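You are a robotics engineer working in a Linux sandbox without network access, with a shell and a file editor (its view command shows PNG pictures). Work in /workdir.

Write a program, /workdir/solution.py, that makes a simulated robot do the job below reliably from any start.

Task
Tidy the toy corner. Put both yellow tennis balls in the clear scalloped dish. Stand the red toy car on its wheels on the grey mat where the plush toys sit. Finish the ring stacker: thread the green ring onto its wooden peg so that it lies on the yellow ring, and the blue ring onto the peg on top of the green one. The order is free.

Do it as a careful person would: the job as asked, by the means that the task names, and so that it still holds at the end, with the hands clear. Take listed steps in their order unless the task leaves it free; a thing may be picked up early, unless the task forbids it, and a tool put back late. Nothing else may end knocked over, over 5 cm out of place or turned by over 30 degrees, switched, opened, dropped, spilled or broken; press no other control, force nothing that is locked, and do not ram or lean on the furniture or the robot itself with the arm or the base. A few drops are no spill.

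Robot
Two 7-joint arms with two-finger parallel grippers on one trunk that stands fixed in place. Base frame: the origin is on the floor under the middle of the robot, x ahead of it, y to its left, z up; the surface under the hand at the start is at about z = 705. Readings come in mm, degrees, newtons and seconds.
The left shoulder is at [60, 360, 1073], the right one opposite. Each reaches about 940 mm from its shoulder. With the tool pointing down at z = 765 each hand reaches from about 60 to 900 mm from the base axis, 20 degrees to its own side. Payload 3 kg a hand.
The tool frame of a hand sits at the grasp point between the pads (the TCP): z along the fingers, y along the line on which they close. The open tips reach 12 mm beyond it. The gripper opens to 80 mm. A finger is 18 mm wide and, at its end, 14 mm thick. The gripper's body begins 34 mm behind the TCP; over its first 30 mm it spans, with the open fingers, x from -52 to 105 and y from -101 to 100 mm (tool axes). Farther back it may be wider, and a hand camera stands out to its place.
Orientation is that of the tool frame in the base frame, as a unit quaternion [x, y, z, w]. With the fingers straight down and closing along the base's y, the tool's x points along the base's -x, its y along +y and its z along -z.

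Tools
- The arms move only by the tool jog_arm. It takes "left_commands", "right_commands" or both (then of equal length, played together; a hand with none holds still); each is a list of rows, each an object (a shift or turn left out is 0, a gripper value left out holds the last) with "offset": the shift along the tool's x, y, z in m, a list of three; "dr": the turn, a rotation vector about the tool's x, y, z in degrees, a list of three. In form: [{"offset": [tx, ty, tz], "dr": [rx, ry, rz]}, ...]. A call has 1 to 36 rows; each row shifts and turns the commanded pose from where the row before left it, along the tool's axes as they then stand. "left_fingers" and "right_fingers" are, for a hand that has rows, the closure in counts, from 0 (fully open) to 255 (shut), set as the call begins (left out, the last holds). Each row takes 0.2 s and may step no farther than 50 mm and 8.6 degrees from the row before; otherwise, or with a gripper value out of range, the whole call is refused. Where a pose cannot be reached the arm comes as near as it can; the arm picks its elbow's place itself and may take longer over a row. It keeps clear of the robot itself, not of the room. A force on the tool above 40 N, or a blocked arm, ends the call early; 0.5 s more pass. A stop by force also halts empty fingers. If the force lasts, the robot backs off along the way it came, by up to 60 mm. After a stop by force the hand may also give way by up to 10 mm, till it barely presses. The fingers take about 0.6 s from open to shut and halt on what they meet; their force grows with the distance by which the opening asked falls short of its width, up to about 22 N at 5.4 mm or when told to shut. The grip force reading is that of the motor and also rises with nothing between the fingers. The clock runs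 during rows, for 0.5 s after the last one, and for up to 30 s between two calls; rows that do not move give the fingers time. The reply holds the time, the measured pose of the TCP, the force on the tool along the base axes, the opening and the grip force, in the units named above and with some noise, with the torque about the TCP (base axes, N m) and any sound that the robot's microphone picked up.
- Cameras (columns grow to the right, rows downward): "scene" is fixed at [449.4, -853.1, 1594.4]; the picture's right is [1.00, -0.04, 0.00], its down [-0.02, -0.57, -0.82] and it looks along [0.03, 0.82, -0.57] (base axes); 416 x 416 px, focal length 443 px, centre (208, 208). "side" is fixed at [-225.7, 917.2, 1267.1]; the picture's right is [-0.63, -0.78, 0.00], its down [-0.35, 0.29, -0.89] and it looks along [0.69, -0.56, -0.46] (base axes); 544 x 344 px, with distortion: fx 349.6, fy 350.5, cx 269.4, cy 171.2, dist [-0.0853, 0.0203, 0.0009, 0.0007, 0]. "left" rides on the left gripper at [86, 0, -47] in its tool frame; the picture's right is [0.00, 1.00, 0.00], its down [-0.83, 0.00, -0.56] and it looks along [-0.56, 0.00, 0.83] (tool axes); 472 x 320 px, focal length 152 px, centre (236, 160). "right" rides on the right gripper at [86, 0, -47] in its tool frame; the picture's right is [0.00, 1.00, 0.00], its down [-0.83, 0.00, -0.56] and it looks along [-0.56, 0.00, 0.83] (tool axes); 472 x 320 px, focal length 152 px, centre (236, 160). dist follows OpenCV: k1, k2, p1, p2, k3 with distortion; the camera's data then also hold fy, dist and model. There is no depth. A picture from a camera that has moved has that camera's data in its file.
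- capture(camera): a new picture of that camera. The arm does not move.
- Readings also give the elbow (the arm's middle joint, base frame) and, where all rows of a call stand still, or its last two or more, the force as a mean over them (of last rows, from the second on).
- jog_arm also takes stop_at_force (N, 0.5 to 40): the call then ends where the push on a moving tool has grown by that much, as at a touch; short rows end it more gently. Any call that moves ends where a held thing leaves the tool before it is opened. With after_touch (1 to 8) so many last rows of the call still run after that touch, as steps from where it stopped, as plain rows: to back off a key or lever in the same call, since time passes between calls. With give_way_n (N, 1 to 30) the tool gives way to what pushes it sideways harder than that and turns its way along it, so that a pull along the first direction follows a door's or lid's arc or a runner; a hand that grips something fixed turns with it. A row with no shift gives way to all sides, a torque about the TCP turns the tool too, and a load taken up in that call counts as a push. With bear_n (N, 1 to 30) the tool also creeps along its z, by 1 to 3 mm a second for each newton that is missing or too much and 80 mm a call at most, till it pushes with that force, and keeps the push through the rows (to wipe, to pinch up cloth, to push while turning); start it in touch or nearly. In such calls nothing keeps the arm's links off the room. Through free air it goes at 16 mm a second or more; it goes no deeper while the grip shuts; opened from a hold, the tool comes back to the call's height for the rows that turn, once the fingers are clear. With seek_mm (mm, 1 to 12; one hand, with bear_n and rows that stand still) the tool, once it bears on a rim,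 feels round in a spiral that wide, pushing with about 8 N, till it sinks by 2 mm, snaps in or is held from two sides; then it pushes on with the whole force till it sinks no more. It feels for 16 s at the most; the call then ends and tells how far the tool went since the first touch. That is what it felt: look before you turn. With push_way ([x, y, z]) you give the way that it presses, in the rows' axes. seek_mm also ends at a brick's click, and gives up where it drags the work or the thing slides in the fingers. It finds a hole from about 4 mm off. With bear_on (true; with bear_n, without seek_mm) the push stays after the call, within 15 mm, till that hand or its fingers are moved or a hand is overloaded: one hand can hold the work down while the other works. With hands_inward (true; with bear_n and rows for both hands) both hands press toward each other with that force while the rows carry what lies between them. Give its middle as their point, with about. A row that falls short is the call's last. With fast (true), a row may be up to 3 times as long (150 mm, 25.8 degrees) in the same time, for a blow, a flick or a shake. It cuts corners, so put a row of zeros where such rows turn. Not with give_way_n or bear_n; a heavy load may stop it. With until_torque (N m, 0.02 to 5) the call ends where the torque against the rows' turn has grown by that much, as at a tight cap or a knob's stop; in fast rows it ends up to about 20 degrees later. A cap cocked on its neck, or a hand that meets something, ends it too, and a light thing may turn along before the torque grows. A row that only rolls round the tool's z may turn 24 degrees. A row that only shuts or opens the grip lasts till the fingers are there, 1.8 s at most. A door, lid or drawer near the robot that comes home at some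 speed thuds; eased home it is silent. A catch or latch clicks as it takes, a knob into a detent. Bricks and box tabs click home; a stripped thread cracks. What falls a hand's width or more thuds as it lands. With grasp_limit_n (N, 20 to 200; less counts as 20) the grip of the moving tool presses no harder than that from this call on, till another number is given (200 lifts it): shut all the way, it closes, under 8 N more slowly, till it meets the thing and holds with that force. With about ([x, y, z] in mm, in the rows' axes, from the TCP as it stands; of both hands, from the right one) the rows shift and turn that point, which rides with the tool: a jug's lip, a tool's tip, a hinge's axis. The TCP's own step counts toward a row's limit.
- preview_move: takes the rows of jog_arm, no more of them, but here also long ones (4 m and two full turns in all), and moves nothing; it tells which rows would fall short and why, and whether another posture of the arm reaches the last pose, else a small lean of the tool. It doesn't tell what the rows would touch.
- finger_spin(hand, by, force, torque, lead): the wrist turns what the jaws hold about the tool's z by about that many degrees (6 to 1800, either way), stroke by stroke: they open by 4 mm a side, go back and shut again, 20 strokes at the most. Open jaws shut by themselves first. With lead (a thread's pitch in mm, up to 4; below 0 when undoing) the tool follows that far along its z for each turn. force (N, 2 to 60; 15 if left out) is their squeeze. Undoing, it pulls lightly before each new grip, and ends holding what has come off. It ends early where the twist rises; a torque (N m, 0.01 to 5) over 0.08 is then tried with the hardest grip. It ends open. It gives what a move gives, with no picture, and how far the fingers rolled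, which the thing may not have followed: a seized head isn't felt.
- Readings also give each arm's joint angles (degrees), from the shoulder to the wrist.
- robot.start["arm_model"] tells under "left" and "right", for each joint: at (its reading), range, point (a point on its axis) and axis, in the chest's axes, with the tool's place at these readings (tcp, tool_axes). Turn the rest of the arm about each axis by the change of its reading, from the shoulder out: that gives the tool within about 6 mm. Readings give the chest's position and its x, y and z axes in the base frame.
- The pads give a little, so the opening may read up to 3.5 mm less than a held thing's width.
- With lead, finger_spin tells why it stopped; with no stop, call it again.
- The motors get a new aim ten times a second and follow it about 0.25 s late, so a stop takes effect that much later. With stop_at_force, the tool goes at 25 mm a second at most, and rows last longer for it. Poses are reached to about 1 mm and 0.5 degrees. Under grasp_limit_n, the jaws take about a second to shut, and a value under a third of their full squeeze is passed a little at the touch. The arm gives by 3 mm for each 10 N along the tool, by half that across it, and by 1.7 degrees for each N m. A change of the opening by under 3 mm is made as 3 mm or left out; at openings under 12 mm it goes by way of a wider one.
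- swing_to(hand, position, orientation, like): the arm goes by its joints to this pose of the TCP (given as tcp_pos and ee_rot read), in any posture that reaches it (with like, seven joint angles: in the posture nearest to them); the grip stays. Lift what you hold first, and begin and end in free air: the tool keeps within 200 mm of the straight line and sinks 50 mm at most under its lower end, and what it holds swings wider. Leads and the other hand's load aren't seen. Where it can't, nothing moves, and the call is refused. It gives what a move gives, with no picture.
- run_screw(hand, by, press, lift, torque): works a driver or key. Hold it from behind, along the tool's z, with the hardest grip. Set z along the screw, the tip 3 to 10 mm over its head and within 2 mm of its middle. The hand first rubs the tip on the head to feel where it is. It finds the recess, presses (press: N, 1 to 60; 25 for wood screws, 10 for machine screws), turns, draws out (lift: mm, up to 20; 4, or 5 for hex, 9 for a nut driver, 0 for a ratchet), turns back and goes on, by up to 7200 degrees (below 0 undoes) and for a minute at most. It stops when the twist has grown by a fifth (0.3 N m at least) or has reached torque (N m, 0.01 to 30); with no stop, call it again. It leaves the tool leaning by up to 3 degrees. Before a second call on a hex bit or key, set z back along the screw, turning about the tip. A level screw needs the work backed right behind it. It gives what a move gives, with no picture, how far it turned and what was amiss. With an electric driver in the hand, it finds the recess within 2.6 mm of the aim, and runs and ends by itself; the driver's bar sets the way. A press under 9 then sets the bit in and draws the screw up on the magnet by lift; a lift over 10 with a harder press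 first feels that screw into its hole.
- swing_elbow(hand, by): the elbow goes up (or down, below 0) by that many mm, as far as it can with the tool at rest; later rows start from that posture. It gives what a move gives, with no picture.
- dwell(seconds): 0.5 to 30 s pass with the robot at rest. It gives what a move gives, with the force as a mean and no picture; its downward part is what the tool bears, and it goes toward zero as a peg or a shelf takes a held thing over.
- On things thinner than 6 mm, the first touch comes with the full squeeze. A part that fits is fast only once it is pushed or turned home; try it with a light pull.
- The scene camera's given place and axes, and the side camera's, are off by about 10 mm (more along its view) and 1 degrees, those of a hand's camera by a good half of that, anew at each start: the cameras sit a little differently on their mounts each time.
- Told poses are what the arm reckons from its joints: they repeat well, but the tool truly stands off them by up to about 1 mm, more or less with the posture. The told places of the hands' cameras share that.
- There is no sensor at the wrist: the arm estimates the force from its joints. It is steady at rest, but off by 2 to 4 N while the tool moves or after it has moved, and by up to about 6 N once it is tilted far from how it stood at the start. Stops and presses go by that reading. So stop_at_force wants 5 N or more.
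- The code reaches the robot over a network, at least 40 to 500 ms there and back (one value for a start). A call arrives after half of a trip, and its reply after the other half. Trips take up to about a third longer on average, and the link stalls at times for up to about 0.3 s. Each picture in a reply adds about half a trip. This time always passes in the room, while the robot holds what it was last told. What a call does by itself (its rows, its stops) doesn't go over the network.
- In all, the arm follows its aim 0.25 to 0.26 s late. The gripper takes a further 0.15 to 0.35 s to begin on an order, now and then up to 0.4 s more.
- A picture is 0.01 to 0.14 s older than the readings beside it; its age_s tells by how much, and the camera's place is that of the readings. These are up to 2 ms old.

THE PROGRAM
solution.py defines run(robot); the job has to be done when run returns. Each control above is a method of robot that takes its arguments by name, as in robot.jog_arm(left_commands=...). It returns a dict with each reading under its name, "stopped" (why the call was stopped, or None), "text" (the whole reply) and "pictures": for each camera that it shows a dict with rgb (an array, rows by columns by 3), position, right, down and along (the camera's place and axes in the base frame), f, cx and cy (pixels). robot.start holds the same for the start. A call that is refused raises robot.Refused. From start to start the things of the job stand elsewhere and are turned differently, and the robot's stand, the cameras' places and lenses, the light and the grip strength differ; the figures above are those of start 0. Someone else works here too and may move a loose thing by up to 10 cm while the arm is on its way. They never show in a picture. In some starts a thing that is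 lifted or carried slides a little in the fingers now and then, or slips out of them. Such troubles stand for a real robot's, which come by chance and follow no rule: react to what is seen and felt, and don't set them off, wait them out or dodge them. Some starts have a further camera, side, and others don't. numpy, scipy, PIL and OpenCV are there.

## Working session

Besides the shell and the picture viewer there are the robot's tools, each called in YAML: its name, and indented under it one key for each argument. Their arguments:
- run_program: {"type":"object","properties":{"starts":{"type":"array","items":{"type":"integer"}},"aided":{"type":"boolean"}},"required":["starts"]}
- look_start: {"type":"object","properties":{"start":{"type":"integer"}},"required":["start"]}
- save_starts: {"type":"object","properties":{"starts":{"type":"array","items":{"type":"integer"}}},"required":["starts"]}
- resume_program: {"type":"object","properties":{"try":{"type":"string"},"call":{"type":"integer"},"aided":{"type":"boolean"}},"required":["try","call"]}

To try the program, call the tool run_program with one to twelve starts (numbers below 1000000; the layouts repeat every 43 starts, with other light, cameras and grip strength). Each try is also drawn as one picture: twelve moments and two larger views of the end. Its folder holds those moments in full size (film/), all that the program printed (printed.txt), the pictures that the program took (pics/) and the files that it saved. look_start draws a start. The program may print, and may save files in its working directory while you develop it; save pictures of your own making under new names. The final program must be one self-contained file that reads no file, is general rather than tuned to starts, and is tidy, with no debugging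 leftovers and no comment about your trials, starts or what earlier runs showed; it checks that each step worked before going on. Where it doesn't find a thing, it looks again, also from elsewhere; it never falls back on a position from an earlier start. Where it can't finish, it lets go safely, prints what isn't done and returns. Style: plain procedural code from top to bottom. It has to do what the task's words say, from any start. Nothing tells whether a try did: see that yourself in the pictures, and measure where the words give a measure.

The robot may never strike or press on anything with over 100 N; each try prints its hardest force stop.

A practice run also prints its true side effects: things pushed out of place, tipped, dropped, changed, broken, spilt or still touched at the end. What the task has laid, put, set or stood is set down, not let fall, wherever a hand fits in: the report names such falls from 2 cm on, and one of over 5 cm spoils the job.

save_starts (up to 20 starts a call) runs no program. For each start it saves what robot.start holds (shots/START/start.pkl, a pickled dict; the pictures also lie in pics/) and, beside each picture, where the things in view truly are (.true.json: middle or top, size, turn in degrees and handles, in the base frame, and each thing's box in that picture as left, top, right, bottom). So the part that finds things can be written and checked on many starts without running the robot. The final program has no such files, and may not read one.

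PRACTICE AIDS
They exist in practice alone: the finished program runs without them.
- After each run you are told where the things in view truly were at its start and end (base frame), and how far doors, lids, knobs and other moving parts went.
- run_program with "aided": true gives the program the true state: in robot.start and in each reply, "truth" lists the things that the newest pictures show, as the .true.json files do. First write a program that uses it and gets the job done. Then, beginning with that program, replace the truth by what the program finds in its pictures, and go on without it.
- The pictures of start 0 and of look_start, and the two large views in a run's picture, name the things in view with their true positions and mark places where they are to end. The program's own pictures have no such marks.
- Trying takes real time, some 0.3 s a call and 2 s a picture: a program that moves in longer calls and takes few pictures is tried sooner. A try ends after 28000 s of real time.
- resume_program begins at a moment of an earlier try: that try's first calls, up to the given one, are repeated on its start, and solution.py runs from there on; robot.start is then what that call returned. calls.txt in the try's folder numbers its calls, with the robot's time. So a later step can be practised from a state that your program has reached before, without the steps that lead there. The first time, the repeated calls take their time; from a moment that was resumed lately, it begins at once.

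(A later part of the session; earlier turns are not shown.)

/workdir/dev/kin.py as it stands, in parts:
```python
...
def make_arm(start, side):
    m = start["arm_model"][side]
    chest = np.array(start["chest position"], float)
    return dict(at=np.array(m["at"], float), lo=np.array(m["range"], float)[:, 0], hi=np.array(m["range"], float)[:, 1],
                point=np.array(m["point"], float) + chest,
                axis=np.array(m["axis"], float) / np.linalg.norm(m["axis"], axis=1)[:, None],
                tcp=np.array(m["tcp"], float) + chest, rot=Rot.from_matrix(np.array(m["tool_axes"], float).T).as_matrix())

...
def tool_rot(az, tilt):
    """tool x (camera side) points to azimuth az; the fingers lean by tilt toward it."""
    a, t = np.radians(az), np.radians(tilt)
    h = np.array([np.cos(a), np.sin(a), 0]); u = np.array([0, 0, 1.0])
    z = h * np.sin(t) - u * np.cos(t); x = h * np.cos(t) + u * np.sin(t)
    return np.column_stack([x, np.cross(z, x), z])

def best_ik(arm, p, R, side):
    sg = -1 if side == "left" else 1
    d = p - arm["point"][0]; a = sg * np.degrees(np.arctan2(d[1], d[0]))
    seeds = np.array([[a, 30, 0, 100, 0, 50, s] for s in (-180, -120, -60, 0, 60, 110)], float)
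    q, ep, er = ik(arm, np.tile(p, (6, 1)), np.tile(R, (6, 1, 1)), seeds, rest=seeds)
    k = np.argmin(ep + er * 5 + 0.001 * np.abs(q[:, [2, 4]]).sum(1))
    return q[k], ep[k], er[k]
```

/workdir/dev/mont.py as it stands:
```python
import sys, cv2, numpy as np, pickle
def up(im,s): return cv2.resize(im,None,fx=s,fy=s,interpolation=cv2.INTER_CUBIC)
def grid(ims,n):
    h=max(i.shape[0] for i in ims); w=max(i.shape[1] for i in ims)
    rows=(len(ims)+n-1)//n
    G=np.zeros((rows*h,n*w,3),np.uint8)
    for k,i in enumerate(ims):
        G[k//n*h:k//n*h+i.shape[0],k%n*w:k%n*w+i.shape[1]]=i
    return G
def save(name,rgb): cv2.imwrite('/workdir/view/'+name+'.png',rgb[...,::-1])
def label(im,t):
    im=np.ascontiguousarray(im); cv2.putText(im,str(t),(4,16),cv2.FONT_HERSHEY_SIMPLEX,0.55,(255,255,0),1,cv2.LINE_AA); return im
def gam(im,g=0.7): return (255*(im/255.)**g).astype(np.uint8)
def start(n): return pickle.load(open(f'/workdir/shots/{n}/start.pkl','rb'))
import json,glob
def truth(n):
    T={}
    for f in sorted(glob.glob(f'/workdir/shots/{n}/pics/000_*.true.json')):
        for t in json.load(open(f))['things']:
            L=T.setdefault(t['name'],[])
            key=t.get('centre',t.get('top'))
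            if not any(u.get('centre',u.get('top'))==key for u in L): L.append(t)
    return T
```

View /workdir/view/a.png

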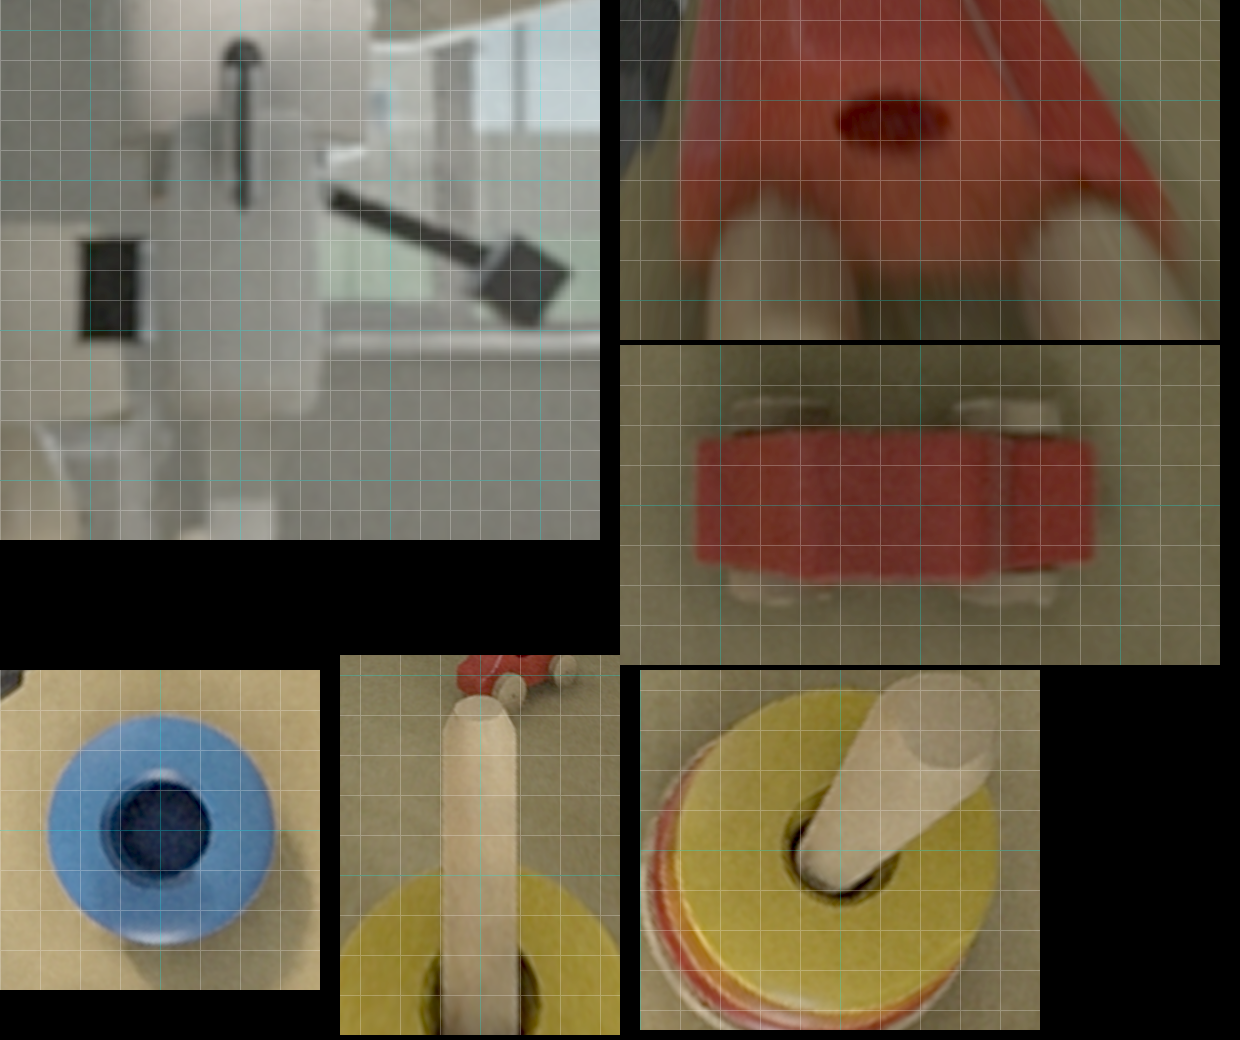

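```bash
cd /workdir/dev; cat > probe2_body.py <<'E'

import pickle
def run(robot):
    st = robot.start
    arms = {s: make_arm(st, s) for s in ("left", "right")}
    shots = []; last = dict(st)
    def things(name, r=None):
        return [t for t in (r or st)["truth"] if t["name"] == name]
    def note(tag, side, r):
        last.update(r)
        print(tag, side, "t", r["t"], "p", r[side + "_tcp_pos"], "q", np.round(r[side + "_joint angles"]).astype(int).tolist(), "F", r[side + "_force"], "w", r[side + "_width"], r[side + "_finger_force"], "stop", r["stopped"],
              [(k, r[k]) for k in r if not (k.startswith(("left_", "right_", "chest")) or k in ("t", "text", "truth", "pictures", "stopped") or "allow a turn" in k)])
    def pose(side):
        return np.array(last[side + "_tcp_pos"]), Rot.from_quat(last[side + "_ee_rot"]).as_matrix()
    def swing(side, p, R):
        p = np.array(p, float)
        q, ep, er = best_ik(arms[side], p, R, side)
        try:
            r = robot.swing_to(hand=side, position=p.tolist(), orientation=Rot.from_matrix(R).as_quat().tolist(), like=q.tolist())
        except robot.Refused as e:
            print("refused", side, p, q.round(), ep, e); return None
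        print("   plan", p.round(1), q.round(), round(ep, 2)); note("swing", side, r)
    def line(side, p, R, step=15, **kw):
        p0, R0 = pose(side); p = np.array(p, float)
        w = Rot.from_matrix(R0.T @ R).as_rotvec()
        n = int(min(36, max(1, np.ceil(np.linalg.norm(p - p0) / step), np.ceil(np.degrees(np.linalg.norm(w)) / 5))))
        rows = [{"offset": (((R0 @ Rot.from_rotvec(w * i / n).as_matrix()).T @ (p - p0)) / n / 1000).tolist(), "dr": np.degrees(w / n).tolist()} for i in range(n)]
        r = robot.jog_arm(**{side + "_commands": rows}, **kw)
        note("line", side, r); p1, R1 = pose(side)
        print("     err", (p1 - p).round(1), np.degrees(Rot.from_matrix(R1.T @ R).magnitude()).round(2))
    def grip(side, c):
        note("grip", side, robot.jog_arm(**{side + "_commands": [{}], side + "_fingers": c}))
    def snap(cam):
        r = robot.capture(camera=cam)
        shots.append((cam, r["pictures"][cam], dict(last, pictures=None), r["truth"]))
        pickle.dump(shots, open("shots.pkl", "wb"))
        return r
    up = np.array([0, 0, 1.0])
    if things("toy car")[0]["centre"][0] > 940:
        car = things("toy car")[0]; c = np.array(car["centre"]); y = np.radians(car["yaw"])
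        u = np.array([np.cos(y), np.sin(y), 0]); v = np.array([np.sin(y), -np.cos(y), 0])
        g = c + 36 * u - 35 * v; g[2] = 723
        az = car["yaw"] - 90; R = tool_rot(az, 46)
        swing("left", g - 60 * v + 200 * up, R); snap("left")
        line("left", g - 40 * v + 40 * up, R); snap("left")
        grip("left", 80)
        line("left", g - 20 * v, R); snap("left")
        line("left", g, R, 5, stop_at_force=6); snap("left")
        grip("left", 255); snap("left")
        line("left", g - 50 * v + up, R, 6); r = snap("left"); print(things("toy car", r))
        R2 = tool_rot(az + 35, 46)
        line("left", g - 130 * v + up, R2, 6); r = snap("left"); print(things("toy car", r))
        grip("left", 60)
        p, _ = pose("left")
        line("left", p - 50 * R2[:, 2], R2); r = snap("left"); car = things("toy car", r)[0]; print(car)
        c = np.array(car["centre"]); y = np.radians(car["yaw"])
        u = np.array([np.cos(y), np.sin(y), 0]); v = np.array([np.sin(y), -np.cos(y), 0])
        line("left", c - 120 * v + 20 * up, tool_rot(car["yaw"] - 90, 60)); snap("left")
        line("left", c - 150 * v + 30 * up, tool_rot(car["yaw"] - 90, 70)); snap("left")
        line("left", c - 100 * v + 120 * up, tool_rot(car["yaw"] - 90, 40)); snap("left"); grip("left", 0)
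        R = tool_rot(car["yaw"] + 180, 35); g = c + 12 * up
        swing("left", g + 100 * up, R); snap("left")
        line("left", g, R, 5, stop_at_force=6); snap("left"); grip("left", 255); snap("left")
        line("left", g + 40 * up, R); r = snap("left"); print(things("toy car", r))
        R = tool_rot(0, 35); g = np.array([790, 490, g[2]])
        line("left", g + 40 * up, R); r = snap("left"); print(things("toy car", r))
        line("left", g - 5 * up, R, 4, stop_at_force=5); grip("left", 0)
        line("left", g + 100 * up, R); snap("left")
    else:
        peg = np.array(things("ring stacker")[0]["centre"])
        swing("right", [350, -400, 1000], tool_rot(180, 0))
        for name, top in (("green stacking ring", 775), ("blue stacking ring", 793)):
            c = np.array(things(name)[0]["centre"]); az = 150 if name[0] == "g" else 200
            R = tool_rot(az, 42); h = np.array([R[0, 0], R[1, 0], 0]); h /= np.linalg.norm(h)
            g = c + 7 * up - 1 * h
            swing("left", g + 200 * up, R); snap("left")
            line("left", g + 40 * up, R); snap("left")
            line("left", g, R, 4, stop_at_force=6); snap("left")
            grip("left", 255); snap("left")
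            line("left", g + 160 * up, R); r = snap("left"); print(things(name, r))
            R = tool_rot(-70, 42); h = np.array([R[0, 0], R[1, 0], 0]); h /= np.linalg.norm(h)
            g = np.array([peg[0], peg[1], top + 16]) - h
            pre = np.array([g[0], g[1], 848 + 16 + 12])
            line("left", pre, R); r = snap("left"); print(things(name, r))
            line("left", pre - 20 * up, R, 4, stop_at_force=6); snap("left")
            line("left", g - 5 * up, R, 4, stop_at_force=6); r = snap("left"); print(things(name, r))
            grip("left", 0); p, _ = pose("left")
            line("left", p - 25 * h + 10 * up, R); snap("left")
            line("left", p - 25 * h + 110 * up, R); r = snap("left"); print(things(name, r))
E
cat kin.py probe2_body.py > ../solution.py; python3 -c "
from mont import *
print(truth(0).keys())"
```

```text
dict_keys(['tennis ball', 'clear scalloped dish', 'toy car', 'grey top', 'green stacking ring', 'ring stacker', 'blue stacking ring', 'yellow stacking ring', 'orange stacking ring', 'red stacking ring', 'red cube block', 'shape sorter lid', 'blue cylinder block', 'shape sorter box', 'yellow triangle block'])
```

run_program:
  starts: [0,8]
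  aided: true

```text
start 0: the program ran to its end; ended at 62 s after 43 calls; force stops 0; side effects: ring blue was dropped, not set down; picture: runs/003_start0/film.png
truly, at the start (base frame, mm): tennis ball middle [554.0, 588.0, 738.0], turned -4.0 degrees; clear scalloped dish middle [544.0, 312.0, 720.0], turned 68.0 degrees; tennis ball middle [321.0, 652.0, 738.0], turned 166.0 degrees; toy car middle [912.0, 179.0, 736.0], turned -19.0 degrees; grey top top [865.0, 659.0, 705.0], turned -90.0 degrees; green stacking ring middle [280.0, 209.0, 714.0], turned -1.0 degrees; ring stacker middle [632.0, 52.0, 776.0], turned -170.0 degrees; blue stacking ring middle [480.0, -61.0, 714.0], turned -90.0 degrees; yellow stacking ring middle [632.0, 52.0, 766.0], turned -171.0 degrees; orange stacking ring middle [632.0, 52.0, 748.0], turned -171.0 degrees; red stacking ring middle [632.0, 52.0, 730.0], turned -170.0 degrees; red cube block middle [630.0, -140.0, 721.0], turned -90.0 degrees; shape sorter lid middle [763.0, -215.0, 794.0], turned to -0.0 degrees (shut 0.0, open 115.0); blue cylinder block middle [608.0, -193.0, 724.0], turned -73.0 degrees; shape sorter box middle [765.0, -215.0, 747.0], turned -90.0 degrees; yellow triangle block middle [635.0, -243.0, 724.0], turned -56.0 degrees
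truly, at the end (base frame, mm): tennis ball middle [554.0, 588.0, 738.0], turned -4.0 degrees; clear scalloped dish middle [544.0, 312.0, 720.0], turned 68.0 degrees; tennis ball middle [321.0, 652.0, 738.0], turned 166.0 degrees; toy car middle [912.0, 179.0, 736.0], turned -19.0 degrees; grey top top [865.0, 659.0, 705.0], turned -90.0 degrees; green stacking ring middle [386.0, 272.0, 714.0], turned -27.0 degrees; ring stacker middle [647.0, 46.0, 776.0], turned -163.0 degrees; blue stacking ring middle [503.0, 93.0, 714.0], turned 5.0 degrees; yellow stacking ring middle [648.0, 46.0, 766.0], turned -163.0 degrees; orange stacking ring middle [648.0, 46.0, 748.0], turned -163.0 degrees; red stacking ring middle [647.0, 46.0, 730.0], turned -163.0 degrees; red cube block middle [630.0, -140.0, 721.0], turned -90.0 degrees; glockenspiel mallet middle [512.0, -470.0, 713.0], turned -90.0 degrees; blue cylinder block middle [608.0, -193.0, 724.0], turned -73.0 degrees; shape sorter lid middle [763.0, -215.0, 794.0], turned to -0.0 degrees (shut 0.0, open 115.0); rear wheels of the red toy car middle [878.0, 191.0, 721.0], turned to 0.0 degrees (shut 0.0, open 360.0)
truly, parts that move: shape sorter lid turns from 0 (shut) to 115 (open) degrees: -0 at the start, -0 to -0 on the way, -0 at the end; top grey drawer slides from 0 (shut) to 296 (open) mm: 0 at the start, 0 to 0 on the way, 0 at the end; left birch drawer slides from 0 (shut) to 304 (open) mm: 0 at the start, 0 to 0 on the way, 0 at the end; middle birch drawer slides from 0 (shut) to 304 (open) mm: 0 at the start, 0 to 0 on the way, 0 at the end; rear wheels of the red toy car turns from 0 (shut) to 360 (open) degrees: 0 at the start, 0 to 0 on the way, 0 at the end
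.5] 0.22
line left t 45.5 p [481.2, -60.3, 721.0] q [32, 55, 5, 90, 33, 66, 34] F [0.2, 2.3, 2.5] w 80.0 0.1 stop None []
     err [0.3 0.4 0. ] 0.22
grip left t 47.3 p [481.3, -60.4, 721.2] q [32, 55, 5, 90, 33, 66, 34] F [0.1, 2.5, 2.5] w 58.5 22.3 stop None []
line left t 50.2 p [480.6, -59.8, 880.5] q [32, 36, 4, 97, 32, 77, 39] F [-0.7, 2.6, 0.8] w 58.5 21.9 stop None []
     err [-0.3  0.9 -0.5] 0.36
[{'name': 'blue stacking ring', 'centre': [479.0, -60.0, 873.0], 'size': [60.0, 60.0, 18.0], 'yaw': -90.0, 'tilt': 0, 'foot_top_z': [864.0, 882.0]}]
line left t 54.8 p [631.4, 52.8, 875.8] q [27, 28, 0, 116, 83, 28, 63] F [2.1, 0.5, 0.8] w 58.5 22.0 stop None []
     err [-0.3 -0.1 -0.2] 0.35
[{'name': 'blue stacking ring', 'centre': [632.0, 51.0, 869.0], 'size': [60.0, 60.0, 18.0], 'yaw': 0.0, 'tilt': 0, 'foot_top_z': [860.0, 878.0]}]
line left t 56.5 p [631.4, 52.8, 863.5] q [27, 29, 0, 115, 86, 27, 60] F [2.1, 1.9, 1.1] w 58.5 21.6 stop stopped in row 5 (left hand): the force on the tool changed by as much as was asked; the commanded pose now lies on the row's line, as far along as the tool got [('stopped in row 5 (left hand)', "the force on the tool changed by as much as was asked; the commanded pose now lies on the row's line, as far along as the tool got")]
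     err [-0.3 -0.1  7.5] 0.49
line left t 57.7 p [631.9, 52.6, 863.0] q [27, 29, 0, 115, 86, 27, 60] F [1.7, 2.5, -0.5] w 58.5 22.0 stop stopped in row 3 (left hand): the force on the tool changed by as much as was asked; the commanded pose now lies on the row's line, as far along as the tool got [('stopped in row 3 (left hand)', "the force on the tool changed by as much as was asked; the commanded pose now lies on the row's line, as far along as the tool got")]
     err [ 0.2 -0.3 59. ] 0.49
[{'name': 'blue stacking ring', 'centre': [632.0, 51.0, 856.0], 'size': [60.0, 60.0, 18.0], 'yaw': 0.0, 'tilt': 9, 'foot_top_z': [841.0, 871.0]}]
grip left t 59.0 p [631.9, 52.6, 863.0] q [27, 29, 0, 115, 86, 27, 60] F [1.8, 2.4, -0.2] w 79.6 0.0 stop None [('heard', 'thud')]
line left t 60.0 p [623.7, 76.6, 872.8] q [25, 26, -1, 119, 84, 29, 60] F [2.3, -0.2, 0.7] w 79.6 0.0 stop None []
     err [ 0.4  0.5 -0.2] 0.31
line left t 62.1 p [622.2, 76.1, 972.9] q [27, 14, -3, 122, 70, 32, 76] F [1.5, 1.6, -1.7] w 79.6 0.1 stop None []
     err [-1.1  0.  -0.1] 0.29
[{'name': 'blue stacking ring', 'centre': [503.0, 93.0, 714.0], 'size': [60.0, 60.0, 18.0], 'yaw': 5.0, 'tilt': 0, 'foot_top_z': [705.0, 723.0]}]

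start 8: the program ran to its end; ended at 61 s after 39 calls; force stops 0; side effects: none; picture: runs/003_start8/film.png
truly, at the start (base frame, mm): tennis ball middle [504.0, 658.0, 738.0], turned 97.0 degrees; clear scalloped dish middle [500.0, 354.0, 720.0], turned -90.0 degrees; tennis ball middle [260.0, 619.0, 738.0], turned 42.0 degrees; toy car middle [951.0, 227.0, 736.0], turned 100.0 degrees; grey top top [865.0, 558.0, 705.0], turned -90.0 degrees; green stacking ring middle [366.0, 72.0, 714.0], turned 41.0 degrees; ring stacker middle [782.0, -1.0, 776.0], turned -47.0 degrees; blue stacking ring middle [486.0, 180.0, 714.0], turned -173.0 degrees
truly, at the end (base frame, mm): tennis ball middle [504.0, 658.0, 738.0], turned 97.0 degrees; clear scalloped dish middle [500.0, 354.0, 720.0], turned -90.0 degrees; tennis ball middle [260.0, 619.0, 738.0], turned 42.0 degrees; toy car middle [790.0, 489.0, 736.0], turned 180.0 degrees; grey top top [865.0, 558.0, 705.0], turned -90.0 degrees; green stacking ring middle [366.0, 72.0, 714.0], turned 41.0 degrees; ring stacker middle [782.0, -19.0, 776.0], turned -43.0 degrees; blue stacking ring middle [486.0, 180.0, 714.0], turned -173.0 degrees; front wheels of the red toy car middle [754.0, 489.0, 721.0], turned to -11.7 degrees (shut 0.0, open 360.0); rear wheels of the red toy car middle [826.0, 489.0, 721.0], turned to 68.2 degrees (shut 0.0, open 360.0); grey plush raccoon middle [1020.0, 526.0, 795.0]; red plush dog middle [1017.0, 706.0, 808.0]
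truly, parts that move: front wheels of the red toy car turns from 0 (shut) to 360 (open) degrees: 0 at the start, -12.7 to 1.5 on the way, -11.7 at the end; rear wheels of the red toy car turns from 0 (shut) to 360 (open) degrees: 0 at the start, -0.3 to 84 on the way, 68.2 at the end
 1.3] w 61.1 0.0 stop None []
     err [-0.3  0.7 -0.4] 0.39
{'name': 'toy car', 'centre': [835.0, 229.0, 736.0], 'size': [125.0, 62.0, 62.0], 'yaw': 135.0, 'tilt': 0, 'foot_top_z': [705.0, 767.0]}
line left t 28.1 p [751.1, 144.9, 757.9] q [19, 58, 10, 85, -91, 61, -44] F [1.6, 4.9, 4.4] w 61.1 0.1 stop None []
     err [1.  0.8 1.9] 0.82
line left t 30.2 p [727.9, 121.1, 764.7] q [15, 62, 23, 86, -105, 80, -39] F [3.4, 0.4, 0.9] w 61.1 0.0 stop None []
     err [-1.  -1.8 -1.3] 0.67
line left t 32.9 p [765.0, 157.1, 855.2] q [-5, 50, 35, 89, -82, 60, -65] F [0.4, -0.2, 0.4] w 61.1 0.0 stop None []
     err [ 0.7 -1.2 -0.8] 0.42
grip left t 34.5 p [765.0, 158.1, 855.5] q [-5, 50, 35, 89, -82, 60, -65] F [0.6, 0.9, 0.4] w 79.9 0.0 stop None []
   plan [835. 229. 848.] [ -2.  50.  14.  86.  35.  20. 109.] 0.0
swing left t 39.5 p [835.3, 229.0, 847.5] q [-2, 50, 14, 86, 35, 20, 109] F [-0.5, 1.3, 0.0] w 79.9 0.1 stop None []
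line left t 44.6 p [834.9, 229.3, 748.0] q [-2, 63, 16, 78, 36, 16, 103] F [0.4, 0.5, 0.6] w 79.9 0.1 stop None []
     err [-0.1  0.3  0. ] 0.15
grip left t 46.4 p [834.6, 229.4, 747.8] q [-2, 63, 16, 79, 36, 16, 103] F [-0.1, 0.5, 1.1] w 38.0 32.3 stop None []
line left t 48.1 p [834.6, 228.9, 786.8] q [-2, 58, 15, 82, 37, 17, 105] F [-0.4, 0.8, -1.3] w 38.0 32.2 stop None []
     err [-0.4 -0.1 -1.2] 0.12
[{'name': 'toy car', 'centre': [835.0, 229.0, 776.0], 'size': [125.0, 62.0, 62.0], 'yaw': 135.0, 'tilt': 0, 'foot_top_z': [744.0, 807.0]}]
line left t 52.8 p [790.1, 490.1, 790.1] q [-4, 51, 0, 93, 68, 3, 108] F [-0.1, 0.8, 0.1] w 38.0 31.8 stop None []
     err [0.1 0.1 2.1] 0.14
[{'name': 'toy car', 'centre': [790.0, 490.0, 778.0], 'size': [125.0, 62.0, 62.0], 'yaw': -180.0, 'tilt': 0, 'foot_top_z': [747.0, 809.0]}]
line left t 56.3 p [789.7, 491.3, 748.0] q [-8, 57, 4, 88, 71, 0, 103] F [0.2, 1.3, 0.7] w 38.0 31.6 stop stopped in row 12 (left hand): the force on the tool changed by as much as was asked; the commanded pose now lies on the row's line, as far along as the tool got [('stopped in row 12 (left hand)', "the force on the tool changed by as much as was asked; the commanded pose now lies on the row's line, as far along as the tool got")]
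     err [-0.3  1.3  5. ] 0.14
grip left t 58.1 p [789.6, 490.0, 748.0] q [-8, 57, 5, 88, 72, -1, 101] F [0.5, 1.0, 0.4] w 79.5 0.1 stop None []
line left t 60.2 p [789.9, 489.6, 847.8] q [3, 44, -10, 97, 67, 8, 114] F [-0.6, 0.0, -1.5] w 79.5 0.1 stop None []
     err [-0.1 -0.4 -0.2] 0.2
```

```bash
cd /workdir/runs/003_start0; cut -c1-190 printed.txt | head -32; echo; cut -c1-170 ../003_start8/printed.txt | head -22; cd /workdir/dev; python3 -c "
from mont import *
S=pickle.load(open('../runs/003_start0/shots.pkl','rb'))
print(len(S))
save('a',grid([label(gam(S[i][1]['rgb']),i) for i in range(1,10)]+[label(gam(S[i][1]['rgb']),i) for i in (13,15,17)],3))
"
```

```text
   plan [ 350. -400. 1000.] [ -8. -43.  -0. 168.   0.  55.  -8.] 0.0
swing right t 3.0 p [349.4, -400.2, 999.9] q [-8, -44, 0, 169, 0, 55, -8] F [-0.3, 1.1, 0.9] w 80.0 0.2 stop None []
   plan [280.9 208.5 921. ] [ 33.  -6.  -0. 150.   2.  78.   2.] 0.0
swing left t 5.6 p [281.1, 208.6, 921.0] q [31, -6, 2, 150, 2, 78, 2] F [1.4, 1.5, 1.9] w 80.0 0.0 stop None []
line left t 8.5 p [281.4, 208.3, 760.2] q [32, 22, 1, 148, 3, 52, 1] F [1.0, 1.0, 1.9] w 80.0 0.1 stop None []
     err [ 0.5 -0.2 -0.8] 0.21
line left t 11.2 p [280.8, 208.0, 721.1] q [32, 29, 1, 146, 3, 47, 1] F [0.4, 0.2, 3.5] w 80.0 0.1 stop None []
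     err [-0.1 -0.5  0.1] 0.34
grip left t 13.0 p [280.9, 208.1, 721.1] q [32, 29, 1, 146, 2, 47, 1] F [0.1, 1.1, 3.5] w 71.0 22.0 stop None []
line left t 15.9 p [280.8, 208.1, 881.4] q [32, 0, 2, 151, 2, 71, 2] F [0.4, 1.0, 0.6] w 71.0 22.2 stop None []
     err [-0.1 -0.4  0.4] 0.16
[{'name': 'green stacking ring', 'centre': [279.0, 209.0, 874.0], 'size': [72.0, 72.0, 18.0], 'yaw': -1.0, 'tilt': 0, 'foot_top_z': [865.0, 883.0]}]
line left t 17.4 p [319.7, 190.9, 879.9] q [29, 5, -1, 144, 9, 72, 7] F [0.8, 2.6, 3.5] w 11.7 0.1 stop stopped in row 4 (left hand): the held thing left the tool; the commanded pose is now 
     err [-312.   138.     3.9] 124.7
[{'name': 'green stacking ring', 'centre': [386.0, 272.0, 714.0], 'size': [72.0, 72.0, 18.0], 'yaw': -27.0, 'tilt': 0, 'foot_top_z': [705.0, 723.0]}]
line left t 31.7 p [630.3, 53.1, 857.5] q [26, 30, 1, 115, 86, 27, 60] F [-0.8, 3.9, 5.0] w 0.0 16.9 stop None []
     err [-1.4  0.2  1.5] 0.19
line left t 32.9 p [631.2, 53.2, 857.3] q [26, 30, 1, 115, 85, 27, 60] F [0.7, 2.2, 0.7] w 0.0 16.8 stop stopped in row 2 (left hand): the force on the tool changed by as much as was asked; 
     err [-0.5  0.3 71.3] 0.21
[{'name': 'green stacking ring', 'centre': [386.0, 272.0, 714.0], 'size': [72.0, 72.0, 18.0], 'yaw': -27.0, 'tilt': 0, 'foot_top_z': [705.0, 723.0]}]
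grip left t 34.4 p [631.9, 53.0, 857.1] q [26, 30, 1, 114, 85, 27, 60] F [1.8, 1.9, 0.1] w 80.0 0.0 stop None []
line left t 35.4 p [622.6, 75.7, 866.7] q [24, 27, 1, 118, 86, 28, 58] F [3.2, 0.5, -1.1] w 80.0 0.2 stop None []
     err [-0.7 -0.8 -0.4] 0.45
line left t 37.5 p [623.8, 76.4, 966.9] q [26, 15, -2, 122, 70, 31, 75] F [1.2, 0.7, -0.7] w 80.0 0.0 stop None []
     err [ 0.5 -0.1 -0.2] 0.27
[{'name': 'green stacking ring', 'centre': [386.0, 272.0, 714.0], 'size': [72.0, 72.0, 18.0], 'yaw': -27.0, 'tilt': 0, 'foot_top_z': [705.0, 723.0]}]
   plan [480.9 -60.7 921. ] [33. 32.  2. 96. 33. 80. 41.] 0.0
swing left t 39.7 p [480.8, -60.4, 920.3] q [32, 32, 3, 97, 32, 80, 41] F [1.1, 1.6, 2.0] w 80.0 0.1 stop None []
line left t 42.6 p [480.9, -60.7, 761.5] q [32, 49, 4, 93, 33, 68, 35] F [0.6, 2.0, 3.1] w 80.0 0.2 stop None []
     err [-0.  -0.   0.5] 0.22
line left t 45.5 p [481.2, -60.3, 721.0] q [32, 55, 5, 90, 33, 66, 34] F [0.2, 2.3, 2.5] w 80.0 0.1 stop None []
     err [0.3 0.4 0. ] 0.22

   plan [851.2 246.  923. ] [  29.   47.  -27.   94.  -18.    0. -135.] 0.0
swing left t 3.4 p [851.4, 245.7, 923.1] q [29, 46, -27, 94, -21, 0, -132] F [0.8, 1.9, 1.3] w 79.9 0.1 stop None []
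line left t 6.6 p [870.7, 249.7, 763.6] q [26, 71, -28, 76, -19, -6, -125] F [0.5, 0.8, -0.3] w 79.9 0.1 stop None []
     err [-0.2  0.3  0.6] 0.15
grip left t 8.7 p [870.5, 250.0, 762.8] q [26, 71, -28, 76, -19, -6, -125] F [1.6, 0.2, 0.3] w 55.1 0.0 stop None []
line left t 10.0 p [890.4, 253.1, 723.7] q [21, 80, -26, 63, -19, -2, -125] F [1.6, 1.7, 1.0] w 55.1 0.1 stop None []
     err [-0.2  0.2  0.7] 0.21
line left t 12.0 p [910.5, 256.1, 722.3] q [17, 84, -22, 52, -19, 4, -129] F [0.2, 0.2, 0.4] w 55.1 0.0 stop None []
     err [ 0.2 -0.3 -0.7] 0.21
grip left t 14.2 p [910.8, 256.3, 723.1] q [16, 84, -21, 52, -19, 4, -130] F [1.1, 0.3, 0.8] w 32.0 32.2 stop None []
line left t 17.1 p [861.3, 247.3, 723.7] q [27, 76, -31, 74, -19, -8, -120] F [0.4, 0.5, 0.2] w 32.0 32.4 stop None []
     err [ 0.3 -0.4 -0.3] 0.24
[{'name': 'toy car', 'centre': [902.0, 218.0, 737.0], 'size': [125.0, 62.0, 62.0], 'yaw': 100.0, 'tilt': 1, 'foot_top_z': [705.0, 769.0]}]
line left t 22.1 p [782.2, 233.1, 723.0] q [30, 62, -20, 85, -60, 28, -60] F [1.5, 0.8, 1.1] w 32.0 31.8 stop None []
     err [-0.1 -0.7 -1. ] 0.3
[{'name': 'toy car', 'centre': [832.0, 232.0, 736.0], 'size': [125.0, 62.0, 62.0], 'yaw': 134.0, 'tilt': 0, 'foot_top_z': [705.0, 768.0]}]
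grip left t 23.7 p [782.4, 233.0, 723.2] q [30, 62, -20, 85, -59, 29, -60] F [0.9, 1.6, 1.6] w 61.1 0.2 stop None []
line left t 25.2 p [756.7, 208.3, 757.5] q [28, 53, -13, 92, -68, 34, -55] F [1.6, 1.1, 1.3] w 61.1 0.0 stop None []
     err [-0.3  0.7 -0.4] 0.39
{'name': 'toy car', 'centre': [835.0, 229.0, 736.0], 'size': [125.0, 62.0, 62.0], 'yaw': 135.0, 'tilt': 0, 'foot_top_z': [705.0, 767.0]}
line left t 28.1 p [751.1, 144.9, 757.9] q [19, 58, 10, 85, -91, 61, -44] F [1.6, 4.9, 4.4] w 61.1 0.1 stop None []
     err [1.  0.8 1.9] 0.82
20
```

View /workdir/view/a.png

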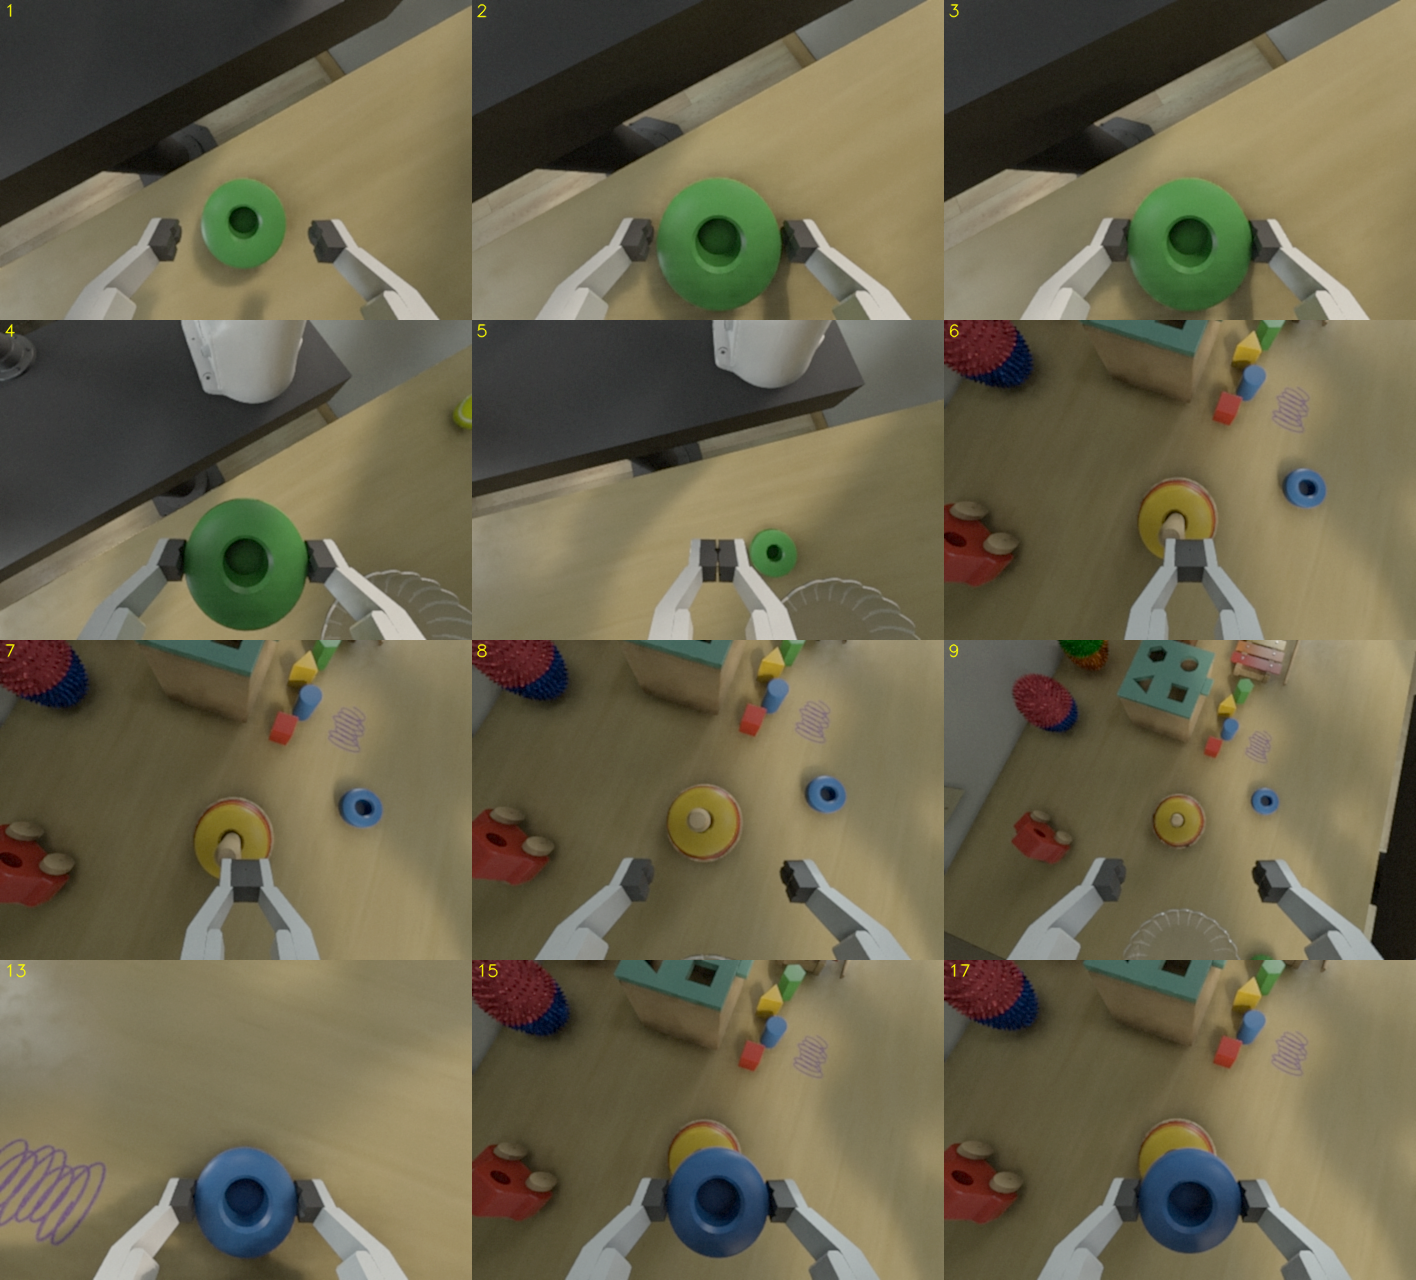

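```bash
cd /workdir/dev; python3 - <<'E'
s=open('probe2_body.py').read()
i=s.index('        peg = np.array(things("ring stacker")')
s=s[:i]+'''        swing("right", [350, -400, 1000], tool_rot(180, 0))
        for name, top in (("green stacking ring", 775), ("blue stacking ring", 793)):
          for attempt in range(4):
            r = robot.capture(camera="scene")
            peg = np.array(things("ring stacker", r)[0]["centre"])
            c = np.array((things(name, r) or things(name))[0]["centre"]); az = 150 if name[0] == "g" else 200
            R = tool_rot(az, 42); h = np.array([R[0, 0], R[1, 0], 0]); h /= np.linalg.norm(h)
            g = c + 7 * up - 1 * h
            grip("left", 0)
            swing("left", g + 200 * up, R)
            line("left", g + 40 * up, R); r = snap("left"); c = np.array(things(name, r)[0]["centre"]); g = c + 7 * up - 1 * h
            line("left", g + 30 * up, R)
            line("left", g, R, 4, stop_at_force=6)
            grip("left", 255)
            line("left", g + 160 * up, R, 8); r = snap("left"); print(things(name, r))
            if last["left_width"] < 50: continue
            R = tool_rot(-70, 42); h = np.array([R[0, 0], R[1, 0], 0]); h /= np.linalg.norm(h)
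            g = np.array([peg[0], peg[1], top + 16]) - h
            pre = np.array([g[0], g[1], 848 + 16 + 12])
            line("left", pre, R, 10); r = snap("left"); print(things(name, r), things("ring stacker", r))
            if last["left_width"] < 50: continue
            line("left", pre - 30 * up, R, 4, stop_at_force=6); snap("left")
            line("left", g - 5 * up, R, 4, stop_at_force=6); r = snap("left"); print(things(name, r)); snap("scene")
            grip("left", 0); p, _ = pose("left")
            line("left", p - 25 * h + 10 * up, R); snap("left")
            line("left", p - 25 * h + 110 * up, R); r = snap("left"); print(things(name, r))
            break
'''
s=s.replace('r["stopped"],\n              [(k, r[k]) for k in r if not (k.startswith(("left_", "right_", "chest"))','(r["stopped"] or "")[:70],\n              [(k, r[k]) for k in r if not (k.startswith(("left_", "right_", "chest", "stopped"))')
open('probe2_body.py','w').write(s)
E
cat kin.py probe2_body.py > ../solution.py
python3 -c "
from mont import *
S=pickle.load(open('../runs/003_start8/shots.pkl','rb'))
print(len(S))
save('a',grid([label(gam(S[i][1]['rgb']),i) for i in (1,2,3,4,6,7,8,9,10,11,13,15)],3))
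for i in (7,8,9,10): print([t for t in S[i][3] if t['name'] in ('toy car','ring stacker')], S[i][1]['position'])
"
```

```text
17
[{'name': 'toy car', 'centre': [835.0, 229.0, 736.0], 'size': [125.0, 62.0, 62.0], 'yaw': 135.0, 'tilt': 0, 'foot_top_z': [705.0, 767.0]}, {'name': 'ring stacker', 'centre': [782.0, -1.0, 776.0], 'size': [120.0, 120.0, 143.0], 'yaw': -47.0, 'tilt': 0, 'foot_top_z': [705.0, 848.0]}] [773.  225.8 852.3]
[{'name': 'toy car', 'centre': [835.0, 229.0, 736.0], 'size': [125.0, 62.0, 62.0], 'yaw': 135.0, 'tilt': 0, 'foot_top_z': [705.0, 767.0]}, {'name': 'ring stacker', 'centre': [782.0, -4.0, 776.0], 'size': [120.0, 120.0, 143.0], 'yaw': -47.0, 'tilt': 0, 'foot_top_z': [705.0, 848.0]}] [751.3 147.3 855.7]
[{'name': 'toy car', 'centre': [835.0, 229.0, 736.0], 'size': [125.0, 62.0, 62.0], 'yaw': 135.0, 'tilt': 0, 'foot_top_z': [705.0, 767.0]}, {'name': 'ring stacker', 'centre': [782.0, -19.0, 776.0], 'size': [120.0, 120.0, 143.0], 'yaw': -43.0, 'tilt': 0, 'foot_top_z': [705.0, 848.0]}] [715.9 108.8 861.1]
[{'name': 'toy car', 'centre': [835.0, 229.0, 736.0], 'size': [125.0, 62.0, 62.0], 'yaw': 135.0, 'tilt': 0, 'foot_top_z': [705.0, 767.0]}, {'name': 'ring stacker', 'centre': [782.0, -19.0, 776.0], 'size': [120.0, 120.0, 143.0], 'yaw': -43.0, 'tilt': 0, 'foot_top_z': [705.0, 848.0]}] [788.5 182.  947.1]
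```

run_program:
  starts: [0]
  aided: true

```text
start 0: the program ran to its end; ended at 68 s after 45 calls; force stops 0; side effects: none; picture: runs/004_start0/film.png
truly, at the start (base frame, mm): tennis ball middle [554.0, 588.0, 738.0], turned -4.0 degrees; clear scalloped dish middle [544.0, 312.0, 720.0], turned 68.0 degrees; tennis ball middle [321.0, 652.0, 738.0], turned 166.0 degrees; toy car middle [912.0, 179.0, 736.0], turned -19.0 degrees; grey top top [865.0, 659.0, 705.0], turned -90.0 degrees; green stacking ring middle [280.0, 209.0, 714.0], turned -1.0 degrees; ring stacker middle [632.0, 52.0, 776.0], turned -170.0 degrees; blue stacking ring middle [480.0, -61.0, 714.0], turned -90.0 degrees; yellow stacking ring middle [632.0, 52.0, 766.0], turned -171.0 degrees; orange stacking ring middle [632.0, 52.0, 748.0], turned -171.0 degrees; red stacking ring middle [632.0, 52.0, 730.0], turned -170.0 degrees; red cube block middle [630.0, -140.0, 721.0], turned -90.0 degrees; shape sorter lid middle [763.0, -215.0, 794.0], turned to -0.0 degrees (shut 0.0, open 115.0); blue cylinder block middle [608.0, -193.0, 724.0], turned -73.0 degrees; shape sorter box middle [765.0, -215.0, 747.0], turned -90.0 degrees; yellow triangle block middle [635.0, -243.0, 724.0], turned -56.0 degrees
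truly, at the end (base frame, mm): tennis ball middle [554.0, 588.0, 738.0], turned -4.0 degrees; clear scalloped dish middle [544.0, 312.0, 720.0], turned 68.0 degrees; tennis ball middle [321.0, 652.0, 738.0], turned 166.0 degrees; toy car middle [912.0, 179.0, 736.0], turned -19.0 degrees; grey top top [865.0, 659.0, 705.0], turned -90.0 degrees; green stacking ring middle [633.0, 51.0, 784.0], turned 138.0 degrees; ring stacker middle [632.0, 52.0, 776.0], turned -170.0 degrees; blue stacking ring middle [631.0, 52.0, 802.0], turned 0.0 degrees; yellow stacking ring middle [632.0, 52.0, 766.0], turned -170.0 degrees; orange stacking ring middle [632.0, 52.0, 748.0], turned -170.0 degrees; red stacking ring middle [632.0, 52.0, 730.0], turned -170.0 degrees; red cube block middle [630.0, -140.0, 721.0], turned -90.0 degrees; blue cylinder block middle [608.0, -193.0, 724.0], turned -73.0 degrees; rear wheels of the red toy car middle [878.0, 191.0, 721.0], turned to 0.0 degrees (shut 0.0, open 360.0); glockenspiel mallet middle [512.0, -470.0, 713.0], turned -90.0 degrees; shape sorter lid middle [763.0, -215.0, 794.0], turned to -0.0 degrees (shut 0.0, open 115.0)
truly, parts that move: shape sorter lid turns from 0 (shut) to 115 (open) degrees: -0 at the start, -0 to -0 on the way, -0 at the end; top grey drawer slides from 0 (shut) to 296 (open) mm: 0 at the start, 0 to 0 on the way, 0 at the end; rear wheels of the red toy car turns from 0 (shut) to 360 (open) degrees: 0 at the start, 0 to 0 on the way, 0 at the end
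F [1.0, 0.6, -0.6] w 80.0 0.1 stop  []
   plan [480.9 -60.7 921. ] [33. 32.  2. 96. 33. 80. 41.] 0.0
swing left t 40.6 p [480.2, -60.7, 920.6] q [31, 32, 4, 97, 32, 79, 42] F [0.6, 2.0, 2.0] w 80.0 0.0 stop  []
line left t 43.4 p [480.8, -61.1, 761.5] q [33, 49, 4, 93, 34, 68, 34] F [0.2, 2.7, 1.5] w 80.0 0.0 stop  []
     err [-0.1 -0.4  0.5] 0.14
line left t 44.4 p [481.0, -60.2, 750.9] q [33, 51, 4, 92, 33, 68, 34] F [1.4, 1.5, 3.0] w 80.0 0.0 stop  []
     err [ 0.1  0.5 -0.1] 0.39
line left t 46.5 p [480.8, -61.0, 720.8] q [33, 55, 4, 90, 34, 66, 33] F [1.1, 3.6, 4.3] w 80.0 0.1 stop  []
     err [-0.1 -0.3 -0.2] 0.11
grip left t 48.3 p [480.8, -61.1, 720.8] q [33, 54, 4, 90, 34, 66, 33] F [1.2, 3.6, 4.4] w 58.5 22.1 stop  []
line left t 53.0 p [481.9, -60.7, 881.3] q [31, 36, 4, 96, 32, 76, 40] F [1.4, 2.9, 1.4] w 58.5 21.7 stop  []
     err [ 1.  -0.   0.3] 0.11
[{'name': 'blue stacking ring', 'centre': [481.0, -61.0, 874.0], 'size': [60.0, 60.0, 18.0], 'yaw': -90.0, 'tilt': 0, 'foot_top_z': [865.0, 884.0]}]
line left t 57.6 p [632.1, 52.8, 875.6] q [27, 28, 0, 115, 83, 28, 63] F [0.6, 1.4, -0.4] w 58.5 22.1 stop  []
     err [ 0.4 -0.1 -0.4] 0.13
[{'name': 'blue stacking ring', 'centre': [632.0, 52.0, 868.0], 'size': [60.0, 60.0, 18.0], 'yaw': 0.0, 'tilt': 0, 'foot_top_z': [859.0, 878.0]}] [{'name': 'ring stacker', 'centre': [632.0, 52.0, 776.0], 'size': [120.0, 120.0, 143.0], 'yaw': -170.0, 'tilt': 0, 'foot_top_z': [705.0, 848.0]}]
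line left t 59.9 p [631.3, 52.6, 846.7] q [26, 31, 1, 114, 87, 27, 58] F [1.6, 1.2, 1.7] w 58.5 21.9 stop  []
     err [-0.4 -0.3  0.7] 0.13
line left t 62.9 p [631.2, 52.7, 808.9] q [25, 36, 2, 112, 91, 26, 53] F [3.5, 1.2, 1.8] w 58.5 21.8 stop stopped in row 11 (left hand): the force on the tool changed by as muc []
     err [-0.5 -0.2  4.9] 0.09
[{'name': 'blue stacking ring', 'centre': [631.0, 52.0, 802.0], 'size': [60.0, 60.0, 18.0], 'yaw': 0.0, 'tilt': 0, 'foot_top_z': [793.0, 811.0]}]
grip left t 64.3 p [631.2, 52.7, 808.8] q [25, 36, 2, 112, 91, 26, 53] F [3.6, 1.1, 1.4] w 79.6 0.1 stop  []
line left t 65.3 p [622.4, 75.5, 819.3] q [23, 33, 2, 116, 90, 28, 52] F [2.6, -0.6, -0.3] w 79.6 0.1 stop  []
     err [-0.2 -0.7  0.5] 0.41
line left t 67.4 p [622.0, 77.0, 918.0] q [25, 20, 0, 121, 78, 29, 67] F [1.5, 1.8, -0.6] w 79.6 0.0 stop  []
     err [-0.6  0.8 -0.8] 0.1
[{'name': 'blue stacking ring', 'centre': [631.0, 52.0, 802.0], 'size': [60.0, 60.0, 18.0], 'yaw': 0.0, 'tilt': 0, 'foot_top_z': [793.0, 811.0]}]
```

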